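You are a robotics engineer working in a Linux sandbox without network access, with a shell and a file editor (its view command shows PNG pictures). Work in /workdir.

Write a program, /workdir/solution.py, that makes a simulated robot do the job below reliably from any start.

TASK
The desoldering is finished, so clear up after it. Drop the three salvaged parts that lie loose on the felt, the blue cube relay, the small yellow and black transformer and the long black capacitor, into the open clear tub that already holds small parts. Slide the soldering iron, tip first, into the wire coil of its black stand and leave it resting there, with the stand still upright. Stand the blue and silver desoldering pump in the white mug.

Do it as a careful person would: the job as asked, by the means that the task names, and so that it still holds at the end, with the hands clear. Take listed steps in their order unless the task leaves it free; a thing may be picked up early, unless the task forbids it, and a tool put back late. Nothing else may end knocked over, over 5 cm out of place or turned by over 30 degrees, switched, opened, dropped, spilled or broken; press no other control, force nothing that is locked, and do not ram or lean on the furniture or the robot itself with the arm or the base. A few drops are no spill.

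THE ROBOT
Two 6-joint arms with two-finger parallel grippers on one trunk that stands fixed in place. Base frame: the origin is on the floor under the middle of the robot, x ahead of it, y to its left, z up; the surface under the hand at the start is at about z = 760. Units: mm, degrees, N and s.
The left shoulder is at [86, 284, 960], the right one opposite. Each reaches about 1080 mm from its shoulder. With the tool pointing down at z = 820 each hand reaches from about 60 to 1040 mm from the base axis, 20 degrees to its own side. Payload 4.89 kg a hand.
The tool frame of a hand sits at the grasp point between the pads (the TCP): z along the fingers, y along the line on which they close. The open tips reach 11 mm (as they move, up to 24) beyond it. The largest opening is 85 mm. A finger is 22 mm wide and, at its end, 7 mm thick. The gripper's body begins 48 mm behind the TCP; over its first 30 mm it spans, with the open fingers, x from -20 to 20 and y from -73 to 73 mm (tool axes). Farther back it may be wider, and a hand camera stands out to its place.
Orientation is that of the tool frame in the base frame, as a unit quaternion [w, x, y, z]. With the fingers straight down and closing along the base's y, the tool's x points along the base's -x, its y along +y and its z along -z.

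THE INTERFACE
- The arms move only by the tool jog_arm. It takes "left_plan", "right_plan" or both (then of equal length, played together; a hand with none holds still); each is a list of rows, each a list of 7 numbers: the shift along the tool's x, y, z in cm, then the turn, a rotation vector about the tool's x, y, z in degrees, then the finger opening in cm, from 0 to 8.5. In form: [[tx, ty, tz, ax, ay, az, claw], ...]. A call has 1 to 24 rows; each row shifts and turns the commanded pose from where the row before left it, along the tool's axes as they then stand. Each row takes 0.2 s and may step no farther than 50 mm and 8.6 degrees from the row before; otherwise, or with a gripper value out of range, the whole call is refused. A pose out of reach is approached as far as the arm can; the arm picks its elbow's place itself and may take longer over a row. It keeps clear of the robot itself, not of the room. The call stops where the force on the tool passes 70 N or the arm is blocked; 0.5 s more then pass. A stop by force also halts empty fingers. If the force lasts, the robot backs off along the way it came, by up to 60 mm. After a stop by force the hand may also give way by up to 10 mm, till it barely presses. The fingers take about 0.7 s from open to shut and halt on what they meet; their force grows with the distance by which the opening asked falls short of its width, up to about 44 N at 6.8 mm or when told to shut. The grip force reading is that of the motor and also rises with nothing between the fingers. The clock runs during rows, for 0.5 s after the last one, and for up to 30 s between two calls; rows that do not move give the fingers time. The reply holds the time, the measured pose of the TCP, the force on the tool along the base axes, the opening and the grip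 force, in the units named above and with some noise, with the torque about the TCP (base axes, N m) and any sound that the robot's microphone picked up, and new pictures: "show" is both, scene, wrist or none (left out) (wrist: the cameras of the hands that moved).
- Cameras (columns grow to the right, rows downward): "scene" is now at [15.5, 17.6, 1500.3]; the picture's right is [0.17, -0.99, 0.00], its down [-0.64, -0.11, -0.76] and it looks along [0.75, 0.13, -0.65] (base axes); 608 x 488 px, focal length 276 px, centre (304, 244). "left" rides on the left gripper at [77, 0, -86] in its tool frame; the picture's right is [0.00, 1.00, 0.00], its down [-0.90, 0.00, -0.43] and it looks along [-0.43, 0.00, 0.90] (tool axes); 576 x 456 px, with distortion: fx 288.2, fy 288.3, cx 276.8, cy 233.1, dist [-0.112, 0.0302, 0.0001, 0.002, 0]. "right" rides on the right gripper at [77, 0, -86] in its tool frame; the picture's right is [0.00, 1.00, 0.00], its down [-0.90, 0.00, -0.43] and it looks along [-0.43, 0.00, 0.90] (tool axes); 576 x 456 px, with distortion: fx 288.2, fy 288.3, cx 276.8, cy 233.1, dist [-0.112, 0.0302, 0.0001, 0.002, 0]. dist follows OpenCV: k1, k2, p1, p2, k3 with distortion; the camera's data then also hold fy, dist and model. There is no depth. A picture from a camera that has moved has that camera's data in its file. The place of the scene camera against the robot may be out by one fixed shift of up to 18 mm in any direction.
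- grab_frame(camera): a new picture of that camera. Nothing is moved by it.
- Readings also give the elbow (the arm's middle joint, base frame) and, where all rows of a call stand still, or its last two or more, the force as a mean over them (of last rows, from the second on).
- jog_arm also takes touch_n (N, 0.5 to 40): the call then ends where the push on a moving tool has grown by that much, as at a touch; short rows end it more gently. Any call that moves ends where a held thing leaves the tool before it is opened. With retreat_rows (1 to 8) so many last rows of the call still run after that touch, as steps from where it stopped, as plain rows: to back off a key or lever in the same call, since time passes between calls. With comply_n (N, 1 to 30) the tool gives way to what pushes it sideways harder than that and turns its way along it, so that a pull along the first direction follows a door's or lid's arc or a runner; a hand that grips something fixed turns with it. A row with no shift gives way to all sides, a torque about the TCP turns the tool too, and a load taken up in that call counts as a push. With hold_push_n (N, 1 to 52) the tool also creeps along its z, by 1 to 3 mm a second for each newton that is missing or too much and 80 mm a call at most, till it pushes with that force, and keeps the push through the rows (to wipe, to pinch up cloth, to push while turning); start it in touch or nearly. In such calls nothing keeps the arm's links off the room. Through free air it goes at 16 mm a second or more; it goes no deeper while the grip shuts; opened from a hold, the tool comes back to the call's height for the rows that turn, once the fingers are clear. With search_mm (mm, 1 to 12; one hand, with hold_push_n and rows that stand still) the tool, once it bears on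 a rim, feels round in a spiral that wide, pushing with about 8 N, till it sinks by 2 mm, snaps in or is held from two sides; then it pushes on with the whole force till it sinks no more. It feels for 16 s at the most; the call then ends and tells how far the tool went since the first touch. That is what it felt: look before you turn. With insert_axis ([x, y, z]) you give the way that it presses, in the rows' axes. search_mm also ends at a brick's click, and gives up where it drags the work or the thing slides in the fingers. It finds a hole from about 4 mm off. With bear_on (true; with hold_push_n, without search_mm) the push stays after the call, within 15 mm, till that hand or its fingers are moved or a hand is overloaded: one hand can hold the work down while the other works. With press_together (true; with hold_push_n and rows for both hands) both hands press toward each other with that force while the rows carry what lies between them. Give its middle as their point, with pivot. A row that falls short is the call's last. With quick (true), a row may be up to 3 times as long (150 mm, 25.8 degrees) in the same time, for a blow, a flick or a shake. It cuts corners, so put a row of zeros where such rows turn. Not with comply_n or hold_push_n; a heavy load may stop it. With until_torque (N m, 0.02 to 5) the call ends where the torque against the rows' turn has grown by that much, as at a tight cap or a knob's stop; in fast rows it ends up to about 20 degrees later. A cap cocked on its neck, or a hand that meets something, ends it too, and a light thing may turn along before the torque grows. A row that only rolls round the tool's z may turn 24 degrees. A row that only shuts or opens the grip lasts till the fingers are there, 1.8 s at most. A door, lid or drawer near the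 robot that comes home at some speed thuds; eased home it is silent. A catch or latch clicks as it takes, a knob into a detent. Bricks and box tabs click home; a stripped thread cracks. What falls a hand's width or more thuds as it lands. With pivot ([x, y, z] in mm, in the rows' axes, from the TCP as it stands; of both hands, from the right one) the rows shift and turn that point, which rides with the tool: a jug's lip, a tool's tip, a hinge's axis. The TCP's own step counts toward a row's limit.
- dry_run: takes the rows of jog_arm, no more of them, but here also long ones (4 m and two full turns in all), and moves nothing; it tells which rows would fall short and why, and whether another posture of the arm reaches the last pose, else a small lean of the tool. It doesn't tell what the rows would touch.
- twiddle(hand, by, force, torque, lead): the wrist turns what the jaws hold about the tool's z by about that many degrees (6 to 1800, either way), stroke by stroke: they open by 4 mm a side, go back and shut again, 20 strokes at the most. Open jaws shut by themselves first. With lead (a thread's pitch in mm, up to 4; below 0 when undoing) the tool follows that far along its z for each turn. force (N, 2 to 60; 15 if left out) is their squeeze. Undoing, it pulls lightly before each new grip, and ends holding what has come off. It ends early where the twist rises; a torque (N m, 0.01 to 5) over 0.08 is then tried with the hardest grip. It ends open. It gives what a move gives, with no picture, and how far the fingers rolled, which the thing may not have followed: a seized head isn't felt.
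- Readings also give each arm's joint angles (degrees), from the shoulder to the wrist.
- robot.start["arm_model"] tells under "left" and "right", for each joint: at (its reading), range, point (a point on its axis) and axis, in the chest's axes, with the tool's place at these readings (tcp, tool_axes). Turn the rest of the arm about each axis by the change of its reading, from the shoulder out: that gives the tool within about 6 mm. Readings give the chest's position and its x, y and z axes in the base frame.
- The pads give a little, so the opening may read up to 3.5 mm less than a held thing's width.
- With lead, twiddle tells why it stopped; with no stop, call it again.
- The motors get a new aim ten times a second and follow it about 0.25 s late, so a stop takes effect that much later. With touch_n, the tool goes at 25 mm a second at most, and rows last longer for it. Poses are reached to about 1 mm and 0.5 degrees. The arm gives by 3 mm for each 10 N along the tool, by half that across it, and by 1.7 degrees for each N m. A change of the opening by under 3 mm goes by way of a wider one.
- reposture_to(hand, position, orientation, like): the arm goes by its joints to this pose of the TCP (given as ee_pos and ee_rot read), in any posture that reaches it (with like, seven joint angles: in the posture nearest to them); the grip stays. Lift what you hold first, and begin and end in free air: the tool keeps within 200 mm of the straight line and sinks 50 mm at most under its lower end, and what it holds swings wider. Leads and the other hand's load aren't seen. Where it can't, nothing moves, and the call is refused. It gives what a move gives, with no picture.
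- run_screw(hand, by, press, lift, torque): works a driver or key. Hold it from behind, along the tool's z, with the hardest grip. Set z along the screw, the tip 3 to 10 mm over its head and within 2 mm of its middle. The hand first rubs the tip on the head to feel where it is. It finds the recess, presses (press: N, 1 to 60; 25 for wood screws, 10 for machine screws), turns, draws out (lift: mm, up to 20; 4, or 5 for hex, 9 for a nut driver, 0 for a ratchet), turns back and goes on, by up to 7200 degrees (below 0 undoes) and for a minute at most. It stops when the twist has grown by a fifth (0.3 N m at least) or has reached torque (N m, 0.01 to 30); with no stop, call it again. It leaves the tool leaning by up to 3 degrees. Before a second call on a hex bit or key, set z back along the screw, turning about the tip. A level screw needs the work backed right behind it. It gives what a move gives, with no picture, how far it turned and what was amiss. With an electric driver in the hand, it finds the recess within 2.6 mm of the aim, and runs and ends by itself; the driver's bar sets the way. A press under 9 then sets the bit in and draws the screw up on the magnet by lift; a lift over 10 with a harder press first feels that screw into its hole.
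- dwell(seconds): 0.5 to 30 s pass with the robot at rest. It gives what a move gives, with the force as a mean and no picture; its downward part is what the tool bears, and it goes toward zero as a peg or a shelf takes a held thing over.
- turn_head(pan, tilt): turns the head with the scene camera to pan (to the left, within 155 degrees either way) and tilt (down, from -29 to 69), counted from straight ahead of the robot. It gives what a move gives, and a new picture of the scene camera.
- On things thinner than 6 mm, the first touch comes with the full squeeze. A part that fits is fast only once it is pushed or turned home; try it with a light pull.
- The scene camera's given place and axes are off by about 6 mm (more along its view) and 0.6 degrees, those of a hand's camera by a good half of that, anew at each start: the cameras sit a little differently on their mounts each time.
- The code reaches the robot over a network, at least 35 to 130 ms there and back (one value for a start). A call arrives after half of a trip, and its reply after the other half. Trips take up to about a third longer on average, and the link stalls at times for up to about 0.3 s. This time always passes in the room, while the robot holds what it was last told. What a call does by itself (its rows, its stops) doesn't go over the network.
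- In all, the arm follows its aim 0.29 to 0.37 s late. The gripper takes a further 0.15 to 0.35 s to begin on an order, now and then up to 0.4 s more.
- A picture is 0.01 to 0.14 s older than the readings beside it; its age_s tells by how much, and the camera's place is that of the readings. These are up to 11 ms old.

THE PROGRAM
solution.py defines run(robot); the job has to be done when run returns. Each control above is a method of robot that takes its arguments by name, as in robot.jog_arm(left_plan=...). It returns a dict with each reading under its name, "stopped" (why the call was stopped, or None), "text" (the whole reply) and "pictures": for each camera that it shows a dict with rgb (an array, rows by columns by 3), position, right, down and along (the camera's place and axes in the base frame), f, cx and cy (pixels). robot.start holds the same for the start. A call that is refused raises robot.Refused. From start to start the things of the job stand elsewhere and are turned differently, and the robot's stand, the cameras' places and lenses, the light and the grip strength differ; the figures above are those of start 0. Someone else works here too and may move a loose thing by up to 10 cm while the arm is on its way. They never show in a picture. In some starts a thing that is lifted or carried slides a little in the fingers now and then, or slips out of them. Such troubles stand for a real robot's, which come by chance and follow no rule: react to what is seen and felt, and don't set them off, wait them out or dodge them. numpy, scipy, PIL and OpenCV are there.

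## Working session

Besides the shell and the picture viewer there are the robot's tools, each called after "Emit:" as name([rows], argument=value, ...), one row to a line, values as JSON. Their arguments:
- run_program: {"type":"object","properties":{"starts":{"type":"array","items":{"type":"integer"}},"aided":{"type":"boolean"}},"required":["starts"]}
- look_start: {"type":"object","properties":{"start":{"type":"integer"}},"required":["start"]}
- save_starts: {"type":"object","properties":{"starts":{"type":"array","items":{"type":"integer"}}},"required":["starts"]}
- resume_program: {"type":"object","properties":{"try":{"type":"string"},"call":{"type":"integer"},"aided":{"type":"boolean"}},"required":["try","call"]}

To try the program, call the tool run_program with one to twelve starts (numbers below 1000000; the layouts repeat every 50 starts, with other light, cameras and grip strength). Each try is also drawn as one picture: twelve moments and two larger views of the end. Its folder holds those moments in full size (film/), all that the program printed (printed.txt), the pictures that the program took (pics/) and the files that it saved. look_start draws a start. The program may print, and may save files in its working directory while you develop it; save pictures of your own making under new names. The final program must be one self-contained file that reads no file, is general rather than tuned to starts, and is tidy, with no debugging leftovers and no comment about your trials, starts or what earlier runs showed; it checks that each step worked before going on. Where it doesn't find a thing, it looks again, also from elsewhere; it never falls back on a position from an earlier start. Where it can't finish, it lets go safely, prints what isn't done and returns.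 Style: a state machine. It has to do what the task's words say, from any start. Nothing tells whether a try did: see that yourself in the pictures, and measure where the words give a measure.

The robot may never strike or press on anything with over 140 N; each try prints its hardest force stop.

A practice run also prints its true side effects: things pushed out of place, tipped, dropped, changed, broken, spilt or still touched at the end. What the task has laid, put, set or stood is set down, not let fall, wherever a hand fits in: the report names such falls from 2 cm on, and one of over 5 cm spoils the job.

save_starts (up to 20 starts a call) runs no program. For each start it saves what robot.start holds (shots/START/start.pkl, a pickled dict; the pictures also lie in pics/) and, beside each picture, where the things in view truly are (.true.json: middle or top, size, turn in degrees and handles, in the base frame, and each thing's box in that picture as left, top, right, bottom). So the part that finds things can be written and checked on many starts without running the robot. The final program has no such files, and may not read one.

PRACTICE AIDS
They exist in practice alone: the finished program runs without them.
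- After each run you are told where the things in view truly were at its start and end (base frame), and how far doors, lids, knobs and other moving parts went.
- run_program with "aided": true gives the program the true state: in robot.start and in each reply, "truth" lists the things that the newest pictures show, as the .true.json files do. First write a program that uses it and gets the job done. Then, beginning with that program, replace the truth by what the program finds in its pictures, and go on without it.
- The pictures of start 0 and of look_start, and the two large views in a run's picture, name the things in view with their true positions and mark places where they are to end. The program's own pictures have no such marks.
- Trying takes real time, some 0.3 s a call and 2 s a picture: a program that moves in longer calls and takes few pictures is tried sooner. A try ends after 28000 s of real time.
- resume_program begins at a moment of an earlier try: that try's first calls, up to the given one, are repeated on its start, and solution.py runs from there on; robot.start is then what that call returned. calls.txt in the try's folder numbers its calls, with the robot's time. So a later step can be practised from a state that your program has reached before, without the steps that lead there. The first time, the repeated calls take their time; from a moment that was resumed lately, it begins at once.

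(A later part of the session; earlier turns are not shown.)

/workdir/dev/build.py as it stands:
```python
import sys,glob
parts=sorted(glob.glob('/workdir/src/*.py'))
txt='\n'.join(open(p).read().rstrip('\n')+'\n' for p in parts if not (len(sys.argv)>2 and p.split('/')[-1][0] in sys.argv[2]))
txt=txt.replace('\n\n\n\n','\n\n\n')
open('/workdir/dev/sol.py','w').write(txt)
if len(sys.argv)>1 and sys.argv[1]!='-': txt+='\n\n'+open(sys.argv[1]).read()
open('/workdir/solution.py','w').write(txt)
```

View /workdir/view/a.png

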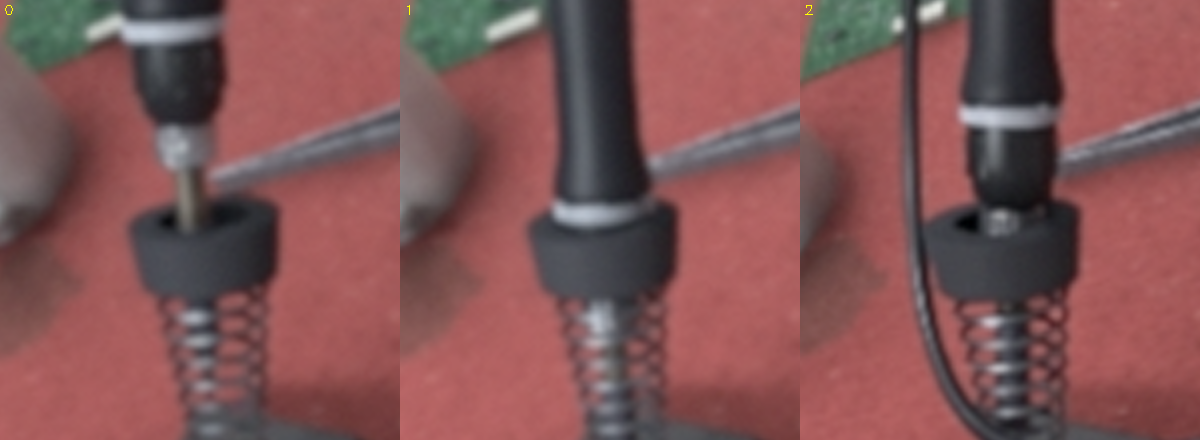

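```bash
cd /workdir; cat dev/xb.py dev/x.sh; for i in 1 2 3 4; do echo "--- x$i"; cat dev/x$i.py | cut -c1-200; done; ls -d runs/0[12]*_start* | tr '\n' ' '
```

```text
import pickle,sys
np.set_printoptions(precision=2,suppress=True,linewidth=200)
_F=open('trace.txt','w')
def P(*a): print(*a,file=_F,flush=True)
def body(robot,run):
    d=pickle.load(open(f'/workdir/runs/{run}/log.pkl','rb'))
    b=Body.__new__(Body); b.robot=robot; b.state=robot.start; b.arms={h:Arm(h) for h in HANDS}
    b.claw={h:(0 if b.width(h)<24 else b.width(h)) for h in HANDS}; b.load={h:NOTHING for h in HANDS}; b.reserved={h:[] for h in HANDS}; b.mounts=d['mounts']; b.room=Room()
    return b,d
def tru(b,h,tag=''):
    o=b.robot.grab_frame(camera=h); T={t['name']:t for t in o['truth']}; s=T.get('soldering iron stand'); i=T.get('soldering iron')
    P(tag,'stand',s and (s['centre'],s['tilt']),'iron',i and (i['centre'],i['yaw'],i['tilt'])); return T
def ft(b,h,t=6,tag=''):
    b.state=b.robot.dwell(seconds=t); F=np.array(b.state.get(h+'_mean force',[9,9,9])); P(tag,'F',np.array(b.state[h+'_contact_force']),'mean',F,'M',np.array(b.state[h+'_ft_torque'])); return F
def wrench(b,h,n=20,t=1.0):
    F=[];M=[]
    for _ in range(n):
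        b.state=b.robot.dwell(seconds=t); F.append(b.state[h+'_mean force']); M.append(b.state[h+'_ft_torque'])
    return np.mean(F,0),np.mean(M,0)
def tru(b,h,tag=''):
    o=b.robot.grab_frame(camera=h); T={t['name']:t for t in o['truth']}; s=T.get('soldering iron stand'); i=T.get('soldering iron')
    P(tag,'stand',s and (s['centre'],s['tilt']),'iron',i and (i['centre'],i['yaw'],i['tilt'],i['foot_top_z'])); return T
#!/bin/bash
# x.sh file : build experiment
cd /workdir; cat dev/xb.py $1 > dev/_x.py; python dev/build.py dev/_x.py
--- x1
import pickle
np.set_printoptions(precision=2,suppress=True,linewidth=200)
def run(robot):
    b=Body.__new__(Body); b.robot=robot; b.state=robot.start; b.claw=dict(left=0,right=0)
    d=pickle.load(open('/workdir/runs/005_start0/log.pkl','rb')); b.mounts=d['mounts']
    f=open('trace.txt','w'); print([l for l in robot.start['text'].split('\n') if not l.startswith(('left_','right_','chest','head'))],file=f)
    b.slide('left',shift(0,40,60)@b.tool('left'))
    I=b.tool('right')@d['log'][-1]['hold']; M=I@shift(70)
    def rep(tag):
        r=robot.grab_frame(camera='right'); t={t['name']:t for t in r['truth']}
        print(tag,np.linalg.norm(np.array(t['soldering iron']['centre'])-t['iron stand coil']['top']),t['soldering iron']['yaw'],t['soldering iron stand'],b.state['right_contact_force'],file=f)
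    rep('now')
    b.slide('right',shift(*M[:3,3])@turn(z=-3)@shift(*-M[:3,3])@b.tool('right'),4); rep('turned')
    a=(b.tool('right')@d['log'][-1]['hold'])[:3,0]
    for k in range(3):
        st=b.slide('right',shift(*-8*a)@b.tool('right'),1,touch_n=4); rep(bool(st))
--- x2
import pickle
def run(robot):
    b=Body(robot); out=[]; V=[]
    def go(h,T,**k): return b.follow(h,list(between(b.tool(h),T,10,2)),36,**k)
    b.set_claw('left',32)
    go('left',shift(450,250,1100)@downward(180)); go('left',shift(600,250,1100)@downward(180))
    go('right',shift(600,-200,1150)@downward(90,45)); V.append((b.look('right'),b.joints('left'),b.tool('left')))
    go('right',shift(620,-100,1200)@downward(90,62)); V.append((b.look('right'),b.joints('left'),b.tool('left')))
    go('left',shift(600,250,1000)@downward(120)); V.append((b.look('right'),b.joints('left'),b.tool('left')))
    go('right',shift(600,-300,1150)@downward(90,0))
    for yaw in (90,135,180,225,270):
        for D in (45,75,100,130,170):
            R=downward(yaw); B=np.vstack([hand_balls(32),finger_balls(32)]); B=moved(shift(0,0,1130-D)@R,B)
            dz=np.maximum(B[:,2]-1130,0); ok=dz<B[:,3]; ext=(B[ok,1]+np.sqrt(B[ok,3]**2-dz[ok]**2)).max()
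            go('left',shift(640,300,b.tool('left')[2,3])@b.tool('left')@shift(*(0,0,0))*0+pose((640,300,b.tool('left')[2,3]),b.tool('left')[:3,:3]))
            go('left',shift(640,300,1130-D)@R); go('left',shift(640,min(452-ext-30,380),1130-D)@R)
            s=b.slide('left',shift(640,452-ext+16,1130-D)@R,3,touch_n=3)
            out.append(f'{yaw}/{D}: model {ext:.0f} real {452-b.tool("left")[1,3]:.0f}'+('' if s else ' (no touch)'))
    go('left',pose((640,300,b.tool('left')[2,3]),b.tool('left')[:3,:3]))
    open('trace.txt','w').write('\n'.join(out))
    pickle.dump([(dict(v.__dict__),q,T) for v,q,T in V],open('v.pkl','wb'))
--- x3
import pickle,sys
np.set_printoptions(precision=2,suppress=True,linewidth=200)
_F=open('trace.txt','w')
def P(*a): print(*a,file=_F,flush=True)
def body(robot,run):
    d=pickle.load(open(f'/workdir/runs/{run}/log.pkl','rb'))
    b=Body.__new__(Body); b.robot=robot; b.state=robot.start; b.arms={h:Arm(h) for h in HANDS}
    b.claw={h:(0 if b.width(h)<24 else b.width(h)) for h in HANDS}; b.load={h:NOTHING for h in HANDS}; b.reserved={h:[] for h in HANDS}; b.mounts=d['mounts']; b.room=Room()
    return b,d
def tru(b,h,tag=''):
    o=b.robot.grab_frame(camera=h); T={t['name']:t for t in o['truth']}; s=T.get('soldering iron stand'); i=T.get('soldering iron')
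    P(tag,'stand',s and (s['centre'],s['tilt']),'iron',i and (i['centre'],i['yaw'],i['tilt'])); return T
def ft(b,h,t=6,tag=''):
    b.state=b.robot.dwell(seconds=t); P(tag,'F',np.array(b.state[h+'_contact_force']),'M',np.array(b.state[h+'_ft_torque']))
def run(robot):
    b,d=body(robot,'017_start2'); h='right'
    tru(b,'left','seat'); ft(b,h,10,'seat')
    for w in (20,24,28,38):
        b.set_claw(h,w); tru(b,'left',f'w{w}'); ft(b,h,4); 
    tru(b,'left','after')
    for k in range(3):
        b.slide(h,b.tool(h)@shift(z=-12),4); tru(b,'left',f'back{k}')
    ft(b,h,10,'free'); tru(b,'left','end')
--- x4
def run(robot):
    b,d=body(robot,'017_start2'); h='right'
    S=shift(*(np.array([700,-42,760.])-13.5*heading(-27)))@turn(z=-117); C=S@COIL; R=C[:3,:3]
    edge=apply(S,(0,39,0)); ax=-S[:3,0]; back=S[:3,1]
    def rep(tag,n=8):
        F,M=wrench(b,h,n); m=dot(M+np.cross((b.tool(h)[:3,3]-edge)/1000,F),ax)
        P(tag,'F(coil)',F@R,'M',round(dot(M,ax),3),'about edge',round(m,3)); tru(b,'left','   ')
    C=C@shift(4,-1.6,-7.2)   # nut on the bottom, in this replay's numbers
    b.slide(h,shift(*R@(1,0,1.5))@b.tool(h),4)
    rep('start',25)
    T0=b.tool(h)
    for a in (2,4,5,6,7,8,9):
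        b.slide(h,C@turn(y=a)@inverse(C)@T0,4); rep(a)
    b.set_claw(h,26); T=tru(b,'left','open')
    P('bias',wrench(b,h,25))
    if T['soldering iron stand']['tilt']>5: return
    E=S@shift(0,39,0)
    for a in (3,5,7,9):
        b.set_claw(h,0); T1=b.tool(h); b.slide(h,E@turn(x=-a)@inverse(E)@T1,4); rep(f'tilt{a}',12)
        b.set_claw(h,26); T=tru(b,'left','open'); 
        if T['soldering iron stand']['tilt']>15: return
        b.slide(h,T1,4)
runs/010_start0 runs/011_start0 runs/012_start0 runs/013_start0 runs/013_start1 runs/014_start0 runs/014_start2 runs/015_start0 runs/015_start2 runs/016_start0 runs/017_start1 runs/017_start2 runs/017_start3 runs/017_start6 runs/018_start2 runs/019_start2 runs/020_start2 runs/021_start2 runs/022_start2 runs/023_start2 runs/024_start1 runs/024_start2 runs/024_start3 runs/024_start6 runs/025_start0 runs/025_start13 runs/025_start3 runs/025_start8 runs/026_start12 runs/026_start18 runs/026_start20 runs/026_start28 runs/026_start29 runs/026_start8 runs/027_start12 runs/027_start14 runs/027_start19 runs/027_start28 runs/028_start10 runs/028_start14 runs/028_start19 runs/028_start5 runs/028_start7 runs/028_start9 
```

```bash
cd /workdir && ls && wc -l src/*.py
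```

```text
dev
pics
runs
shots
solution.py
src
start0
view
  127 src/a_base.py
  156 src/b_arm.py
  147 src/c_view.py
  340 src/d_things.py
  199 src/e_robot.py
  126 src/f_bench.py
  113 src/g_chores.py
  348 src/h_job.py
 1556 total
```

```bash
cd /workdir && cat src/a_base.py src/b_arm.py src/c_view.py
```

```text
"""Clear up after desoldering: parts into the tub, iron into its stand, pump into the mug.

The hand cameras survey the bench and are calibrated on the felt's pattern. Each thing is found
by laying a model of its shape and colours over the pictures, and is looked at again just
before it is touched. A model of the arms keeps every move clear of what was seen. Units: mm,
degrees and N.
"""
import collections
import copy
import itertools

import cv2
import numpy as np
from scipy import ndimage
from scipy.optimize import least_squares
from scipy.spatial.transform import Rotation

TABLE = 760.0
HIGH = 1185.0
HANDS = ('left', 'right')
OTHER = dict(left='right', right='left')
SIDE = dict(left=1, right=-1)
UP = np.array([0.0, 0.0, 1.0])
NOTHING = np.zeros((0, 4))


class Trouble(Exception):
    """A step did not work out."""


# ---------------------------------------------------------------- geometry

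def unit(v):
    v = np.asarray(v, float)
    return v / np.maximum(np.linalg.norm(v, axis=-1, keepdims=True), 1e-9)


def dot(a, b):
    return (a * b).sum(-1)


def heading(degrees):
    return np.array([np.cos(np.radians(degrees)), np.sin(np.radians(degrees)), 0.0])


def pose(position=(0, 0, 0), rotation=np.eye(3)):
    T = np.eye(4)
    T[:3, :3], T[:3, 3] = rotation, position
    return T


def shift(x=0.0, y=0.0, z=0.0):
    return pose((x, y, z))


def turn(x=0.0, y=0.0, z=0.0):
    """The pose that only turns, by this rotation vector."""
    return pose(rotation=Rotation.from_rotvec([x, y, z], degrees=True).as_matrix())


def apply(T, points):
    return np.asarray(points, float) @ T[:3, :3].T + T[:3, 3]


def inverse(T):
    return pose(-T[:3, :3].T @ T[:3, 3], T[:3, :3].T)


def yaw_of(T):
    return float(np.degrees(np.arctan2(T[1, 0], T[0, 0])))


def gap(A, B):
    """Distance and angle between two poses."""
    cosine = (np.trace(A[:3, :3].T @ B[:3, :3]) - 1) / 2
    return np.linalg.norm(A[:3, 3] - B[:3, 3]), np.degrees(np.arccos(np.clip(cosine, -1, 1)))


def between(A, B, step=10.0, angle=3.0):
    """Poses on the straight way from A to B, with both ends."""
    distance, degrees = gap(A, B)
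    t = np.linspace(0, 1, int(max(distance / step, degrees / angle)) + 2)[:, None]
    spin = Rotation.from_matrix(A[:3, :3].T @ B[:3, :3]).as_rotvec()
    T = np.tile(np.eye(4), (len(t), 1, 1))
    T[:, :3, :3] = A[:3, :3] @ Rotation.from_rotvec(spin * t).as_matrix()
    T[:, :3, 3] = A[:3, 3] + t * (B[:3, 3] - A[:3, 3])
    return T


def downward(yaw, pitch=0.0, roll=0.0):
    """Fingers down with the camera towards `yaw`; pitch swings them towards the camera's side."""
    return turn(z=yaw) @ turn(x=180) @ turn(y=pitch) @ turn(x=roll)


def ring(radius, z=0.0, count=24):
    a = np.linspace(0, 2 * np.pi, count, endpoint=False)
    return np.column_stack([radius * np.cos(a), radius * np.sin(a), np.full(count, float(z))])


def box(*ranges):
    return np.array(list(itertools.product(*ranges)), float)


def beads(a, b, radius, count):
    """Balls (x, y, z, radius) strung from a to b."""
    return np.column_stack([np.linspace(a, b, count), np.broadcast_to(radius, count)])


def moved(T, balls):
    return np.column_stack([apply(T, balls[:, :3]), balls[:, 3]])


def lowest(balls):
    return np.min(balls[:, 2] - balls[:, 3])


def nearness(balls, others):
    """For each of the balls, the free space to the nearest of the others."""
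    a, b = balls[..., :3], others[:, :3]
    square = dot(a, a)[..., None] + dot(b, b) - 2 * a @ b.T
    return (np.sqrt(np.maximum(square, 0)) - others[:, 3]).min(-1) - balls[..., 3]


def floor_grid(x0, x1, y0, y1, z, step):
    X, Y = np.meshgrid(np.arange(x0, x1, step), np.arange(y0, y1, step), indexing='ij')
    return np.stack([X, Y, np.full(X.shape, z)], -1).astype(np.float32)


# ---------------------------------------------------------------- the arms and their room

def finger_reach(opening):
    """How far the fingertips stand beyond the TCP."""
    return np.sqrt(57.5 ** 2 - (opening / 2 - 5.7) ** 2) - 33.0


def finger_balls(opening):
    y, z = opening / 2 + 4, finger_reach(opening)
    return np.array([(x, s * y, z - back, 4.5) for s in (1, -1) for x in (-7, 7) for back in (4, 16)])


def finger_solids(opening):
    """The fingers and their links, as convex solids in the tool frame."""
    y, z = opening / 2, finger_reach(opening)
    finger = [box((-12, 12), (y, y + 8), (z, z - 38)),
              np.vstack([box((-12, 12), (y + 2, y + 13), [z - 35]), box((-18, 18), (y + 2, y + 31), [z - 49]),
                         box((-18, 18), (6, 70), [-70])])]
    return [points * (1, s, 1) for s in (1, -1) for points in finger]


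def hand_balls(opening):
    """The gripper behind its pads, its plug and its camera, as balls in the tool frame."""
    y, z = opening / 2, finger_reach(opening)
    half = [(6, y + 7, z - 31, 7), (-6, y + 7, z - 31, 7), (0, y + 17, z - 47, 15), (8, y / 2 + 8, -48, 12),
            (-8, y / 2 + 8, -48, 12), (7, y / 2 + 32, -48, 14), (-7, y / 2 + 32, -48, 14), (0, 50, -68, 19),
            (0, 22, -84, 28)]
    middle = [(0, 0, -108, 40), (0, 0, -138, 42), (-36, 0, -97, 23), (-36, 0, -121, 23),
              (78, 0, -95, 25), (52, 0, -112, 24)]
    return np.array(half + [(a, -b, c, r) for a, b, c, r in half] + middle, float)


def hanging(ends):
    """Balls for the room that cords may take as they arch from these ends down to the bench."""
    return np.array([(x, y, z, 75 + (top - z) / 7) for x, y, top in ends[:, :3]
                     for z in np.arange(top - 45, TABLE + 40, -45)]).reshape(-1, 4)


class Arm:
    """Kinematics of one arm; the right one is the mirror image of the left."""
    FOOT = np.array([60.0, 420.0, 960.0])
    UPPER, FORE, INSET, WRIST, TOOL = 425.0, 392.0, 134.0, 100.0, 242.0
    LOW = np.array([-110, -70, 14, -55, 22, -168])
    HIGH = np.array([110, 100, 150, 255, 158, 168])

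    def __init__(self, hand):
        self.mirror = np.array([1.0, 1.0 if hand == 'left' else -1.0, 1.0])

    @staticmethod
    def plane(azimuth):
        c, s = np.cos(azimuth), np.sin(azimuth)
        return np.stack([c, s, 0 * c], -1), np.stack([-s, c, 0 * c], -1)

    def joints(self, T):
        """Joint angles for tool poses; NaN where a pose is out of reach."""
        x, z = T[..., :3, 0] * self.mirror, T[..., :3, 2] * self.mirror
        wrist = T[..., :3, 3] * self.mirror - self.TOOL * z - self.FOOT
        with np.errstate(invalid='ignore'):
            azimuth = (np.arctan2(wrist[..., 1], wrist[..., 0])
                       + np.arcsin(self.INSET / np.hypot(wrist[..., 0], wrist[..., 1])))
            ahead, out = self.plane(azimuth)
            link = unit(np.cross(z, out))
            end = wrist - self.WRIST * link
            u, v = dot(end, ahead), end[..., 2]
            elbow = np.arccos((u * u + v * v - self.UPPER ** 2 - self.FORE ** 2) / (2 * self.UPPER * self.FORE))
            shoulder = np.arctan2(u, v) - np.arctan2(self.FORE * np.sin(elbow),
                                                     self.UPPER + self.FORE * np.cos(elbow))
            bend = shoulder + elbow - np.arctan2(dot(link, ahead), link[..., 2]) + np.pi / 2
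            q = np.degrees(np.stack([-azimuth, shoulder, elbow, bend, np.arccos(np.clip(-dot(z, out), -1, 1)),
                                     np.arctan2(dot(np.cross(link, x), z), -dot(link, x))], -1))
            q[..., 3] = (q[..., 3] + 76) % 360 - 76
        return q

    def slack(self, q):
        """Degrees left to the nearest joint limit."""
        return np.nan_to_num(np.minimum(q - self.LOW, self.HIGH - q).min(-1), nan=-99.0)

    def forward(self, q):
        """Tool poses and the balls of the arm's links for rows of joint angles."""
        q = np.radians(q)
        ahead, out = self.plane(-q[:, 0])

        def along(angle):
            return np.sin(angle)[:, None] * ahead + np.cos(angle)[:, None] * UP

        elbow = self.FOOT + self.UPPER * along(q[:, 1])
        end = elbow + self.FORE * along(q[:, 1] + q[:, 2])
        link = along(q[:, 1] + q[:, 2] - q[:, 3] + np.pi / 2)
        wrist = end - self.INSET * out + self.WRIST * link
        z = -np.cos(q[:, 4:5]) * out + np.sin(q[:, 4:5]) * np.cross(out, link)
        x = -np.cos(q[:, 5:]) * link + np.sin(q[:, 5:]) * np.cross(z, link)
        T = np.tile(np.eye(4), (len(q), 1, 1))
        T[:, :3, 0], T[:, :3, 2] = x * self.mirror, z * self.mirror
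        T[:, :3, 1] = np.cross(T[:, :3, 2], T[:, :3, 0])
        T[:, :3, 3] = (wrist + self.TOOL * z) * self.mirror
        bones = [(self.FOOT - 138 * out, elbow - 138 * out, 58, 7), (elbow - 170 * out, elbow + 20 * out, 62, 3),
                 (elbow - 7 * out, end - 7 * out, 45, 10), (end + 28 * out, end - 130 * out, 45, 5),
                 (wrist - 130 * link, wrist + 5 * link, 45, 4), (wrist - 30 * z, wrist + 80 * z, 44, 4)]
        centres = np.concatenate([np.linspace(a, b, n, axis=1) for a, b, _, n in bones], 1) * self.mirror
        radii = np.concatenate([np.full(n, r) for _, _, r, n in bones])
        return T, np.dstack([centres, np.broadcast_to(radii, centres.shape[:2])])


class Room:
    """What the arms must keep clear of: a height map of the bench, and balls for known things."""
    X0, X1, Y0, Y1, CELL, TALLEST = 200.0, 1240.0, -900.0, 900.0, 8.0, 392.0

    def __init__(self):
        self.field = None
        self.things, self.cords = {}, {}

    def carve(self, views):
        """Wherever a camera sees felt, the way to it is free; all else on the bench may be solid."""
        self.cells = floor_grid(self.X0, self.X1, self.Y0, self.Y1, TABLE, self.CELL)
        self.height = np.full(self.cells.shape[:2], self.TALLEST)
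        for level in np.arange(232.0, -1, -self.CELL):
            for view in views:
                self.height[view.sample(view.bare, self.cells + level * UP) > 0.9] = level
        felt = (from_above(views, [view.bare for view in views], self.cells)[0] > 0.8).sum((1, 2))
        bench = np.flatnonzero(felt > 0.35 * felt.max())
        self.height[:bench[0] + 2] = self.height[bench[-1] - 1:] = 0
        unknown = self.height == self.TALLEST
        self.height[unknown] = 64
        tall = ndimage.binary_opening(unknown, np.ones((5, 5)))
        self.height[ndimage.binary_dilation(tall, np.ones((5, 5)))] = self.TALLEST
        self.measure(self.things.values())

    def put(self, thing, T):
        """Let balls stand for a thing at T."""
        self.things[thing], self.cords[thing] = moved(T, thing.balls), hanging(moved(T, thing.cord_ends))
        self.measure([self.things[thing]])

    def take(self, thing):
        self.things[thing] = self.cords[thing] = NOTHING

    def measure(self, things):
        """The distance from each place to the height map, once the blur of these things is taken out of it."""
        for x, y, z, radius in itertools.chain(*things):
            near = np.hypot(self.cells[..., 0] - x, self.cells[..., 1] - y) < radius + 12 + (z - TABLE) / 4
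            self.height[near & (self.height < self.TALLEST)] = 0
        levels = np.arange(0.0, self.TALLEST + 200, self.CELL)
        free = (levels > self.height[..., None] - self.CELL) | (self.height[..., None] < 24)
        self.field = (ndimage.distance_transform_edt(free) * self.CELL - self.CELL / 2).astype(np.float32)

    def clearance(self, balls, others, ignore=None):
        """The free space around each of these balls, with further balls in the room and one thing left out."""
        centres = balls[..., :3]
        if self.field is None:
            room = centres[..., 2] - TABLE - self.TALLEST
            room[centres[..., 0] < self.X0] = 200.0
        else:
            index = (centres - (self.X0, self.Y0, TABLE)) / self.CELL
            room = ndimage.map_coordinates(self.field, np.moveaxis(index, -1, 0), order=1, mode='nearest')
        things = [b for thing, b in self.things.items() if thing is not ignore]
        return np.minimum(room - balls[..., 3], nearness(balls, np.vstack([*things, *self.cords.values(), others])))

# ---------------------------------------------------------------- pictures

FELT = np.array([150.0, 69.0, 67.0], np.float32)


def ramp(x, low, high):
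    """0 at `low`, 1 at `high`, straight between them."""
    return np.clip((x - low) / (high - low), 0, 1).astype(np.float32)


def given_place(picture):
    u, _, v = np.linalg.svd(np.column_stack([picture['right'], picture['down'], picture['along']]))
    return pose(picture['position'], u @ v)


class View:
    """A picture of a hand camera, with its lens, its place and what colour each pixel has."""

    def __init__(self, picture, hand, tool, opening, mount):
        self.rgb, self.hand, self.tool = picture['rgb'], hand, tool
        self.focal = np.array([picture['f'], picture.get('fy', picture['f'])])
        self.centre = np.array([picture['cx'], picture['cy']])
        self.lens = np.array(picture.get('dist', np.zeros(5)), float)
        self.correct(mount)
        self.seen = self.outside(tool, finger_solids(opening))
        self.seen[int(0.89 * len(self.seen)):] = 0
        self.classify()

    def correct(self, mount):
        """Take the camera to sit at this pose in the tool's frame."""
        self.place = self.tool @ mount
        self.eye = self.place[:3, 3]

    def distort(self, x, y):
        k1, k2, p1, p2, k3 = self.lens
        r = x * x + y * y
        gain = 1 + r * (k1 + r * (k2 + r * k3))
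        return x * gain + 2 * p1 * x * y + p2 * (r + 2 * x * x), y * gain + p1 * (r + 2 * y * y) + 2 * p2 * x * y

    def project(self, points):
        q = (points - self.eye) @ self.place[:3, :3]
        depth = np.maximum(q[..., 2], 1e-3)
        x, y = self.distort(np.clip(q[..., 0] / depth, -2, 2), np.clip(q[..., 1] / depth, -2, 2))
        return np.stack([x, y], -1) * self.focal + self.centre

    def on_plane(self, pixels, z):
        """Where these pixels' rays meet the height z."""
        goal = (np.asarray(pixels, float) - self.centre) / self.focal
        x, y = goal[..., 0], goal[..., 1]
        for _ in range(8):
            a, b = self.distort(x, y)
            x, y = x + goal[..., 0] - a, y + goal[..., 1] - b
        ray = np.stack([x, y, np.ones_like(x)], -1) @ self.place[:3, :3].T
        return self.eye + ray * ((z - self.eye[2]) / ray[..., 2])[..., None]

    def sample(self, image, points):
        """The image's values where a grid of points shows in it; 0 outside."""
        return cv2.remap(image, self.project(points).astype(np.float32), None, cv2.INTER_LINEAR)

    def outside(self, T, solids):
        """1 for the pixels that these convex solids at T leave free."""
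        mask = np.ones(self.rgb.shape[:2], np.float32)
        for points in solids:
            cv2.fillConvexPoly(mask, cv2.convexHull(self.project(apply(T, points)).round().astype(np.int32)), 0)
        return cv2.erode(mask, np.ones((7, 7), np.uint8))

    def without(self, T, solids):
        """The same view, with what these solids cover left out."""
        view = copy.copy(self)
        view.seen = self.seen * self.outside(T, solids)
        return view

    def classify(self):
        """Grade each pixel for each colour, with the felt as the reference for light and cast."""
        rgb = cv2.GaussianBlur(self.rgb.astype(np.float32), (0, 0), 0.6) + 1
        red = (rgb[..., 0] > 1.7 * rgb[..., 1:].max(-1)) & (rgb[..., 0] > 50)
        if red.sum() > 2000:
            rgb *= FELT / np.median(rgb[red], 0)
        r, g, b = np.moveaxis(rgb, -1, 0)
        redness = (r - (g + b) / 2) / (r + (g + b) / 2 + 6)
        amber = (g - b) / (g + 20)
        blue = ramp((b - np.maximum(r, g)) / (b + 20), 0.1, 0.3)
        yellow = ramp(amber, 0.12, 0.3) * ramp(g / r, 0.55, 0.7) * ramp(g / r, 1.2, 1.05)
        green = ramp((g - r) / (g + 20), 0.1, 0.22)
        plain = (1 - ramp(redness, 0.1, 0.24)) * (1 - blue) * (1 - yellow) * (1 - green)
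        felt = ramp(redness, 0.08, 0.18) * ramp(amber, 0.3, 0.15) * ramp(amber, -0.3, -0.15)
        self.colours = dict(felt=felt, blue=blue, yellow=yellow, grey=plain, white=plain * ramp(g, 85, 125),
                            black=plain * ramp(g, 115, 85), coal=plain * ramp(g, 150, 120),
                            amber=np.maximum(yellow, plain * ramp(g, 115, 85)), any=1 - felt,
                            ink=np.maximum(plain, ramp(rgb.max(-1), 58, 42)), dull=np.maximum(felt, 0.85 * plain))
        self.light = np.log(b + 10)
        bare = ((felt > 0.5) & (r - np.maximum(g, b) > 16)).astype(np.uint8)
        bare = cv2.morphologyEx(bare, cv2.MORPH_CLOSE, np.ones((2, 2), np.uint8))
        _, parts, stats, _ = cv2.connectedComponentsWithStats(cv2.erode(bare, np.ones((3, 3), np.uint8)))
        self.bare = ((parts > 0) & (stats[parts, cv2.CC_STAT_AREA] > 400)) * self.seen


def felt_matches(views, step=1.25, half=16, reach=12):
    """Rows (view, pixel, other view, pixel) of spots of felt that show in two views."""
    grid = floor_grid(380, 1020, -520, 520, TABLE, step)
    layers = []
    for view in views:
        shade = view.sample(np.log(view.rgb[..., :2].sum(-1, dtype=np.float32) + 20), grid)
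        mask = (view.sample(cv2.morphologyEx(view.bare, cv2.MORPH_CLOSE, np.ones((7, 7))), grid) > 0.99)
        mask = mask.astype(np.float32)
        fine, coarse = (cv2.GaussianBlur(shade * mask, (0, 0), s) / (cv2.GaussianBlur(mask, (0, 0), s) + 1e-4)
                        for s in (1.2, 5.0))
        layers.append(((fine - coarse) * mask, cv2.blur(mask, (2 * half + 1,) * 2) > 0.98))
    wide, rows = half + reach, []
    lattice = np.zeros(grid.shape[:2], bool)
    lattice[wide:-wide:20, wide:-wide:20] = True
    for (i, (a, a_whole)), (j, (b, b_whole)) in itertools.combinations(enumerate(layers), 2):
        spots = np.argwhere(lattice & a_whole & b_whole)
        for r, c in spots[::len(spots) // 90 + 1]:
            match = cv2.matchTemplate(b[r - wide:r + wide + 1, c - wide:c + wide + 1],
                                      a[r - half:r + half + 1, c - half:c + half + 1], cv2.TM_CCOEFF_NORMED)
            _, best, _, (x, y) = cv2.minMaxLoc(match)
            if best > 0.55 and 0 < min(x, y) and max(x, y) < 2 * reach:
                vertex = [(p - n) / (2 * (p - 2 * m + n) - 1e-9) for p, m, n in
                          (match[y - 1:y + 2, x], match[y, x - 1:x + 2])]
                offset = step * np.array([y - reach + vertex[0], x - reach + vertex[1], 0])
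                rows.append((i, *views[i].project(grid[r, c]), j, *views[j].project(grid[r, c] + offset)))
    return np.array(rows).reshape(-1, 6)


def calibrate(views, mounts):
    """Better mounts for the cameras: those with which all views agree on the felt's pattern."""
    rows = felt_matches(views)
    spread = np.array([3, 3, 4, 0.4, 0.4, 0.4] * 2 + [0.5])

    def corrected(x):
        return {hand: mounts[hand] @ shift(*c[:3]) @ turn(*c[3:]) for hand, c in zip(HANDS, (x[:6], x[6:12]))}

    def misfit(x):
        ends, trial = np.zeros((2, len(rows), 3)), corrected(x)
        for k, view in enumerate(views):
            view.correct(trial[view.hand])
            for side in (0, 1):
                mine = rows[:, 3 * side] == k
                ends[side, mine] = view.on_plane(rows[mine, 3 * side + 1:3 * side + 3], TABLE + x[12])
        error = (ends[0] - ends[1])[:, :2]
        return np.r_[(error / (1 + dot(error, error) / 4)[:, None] ** 0.4).ravel(), x / spread]

    x = least_squares(misfit, np.zeros(13), x_scale=spread, max_nfev=15).x
    misfit(x)
    return corrected(x)
```

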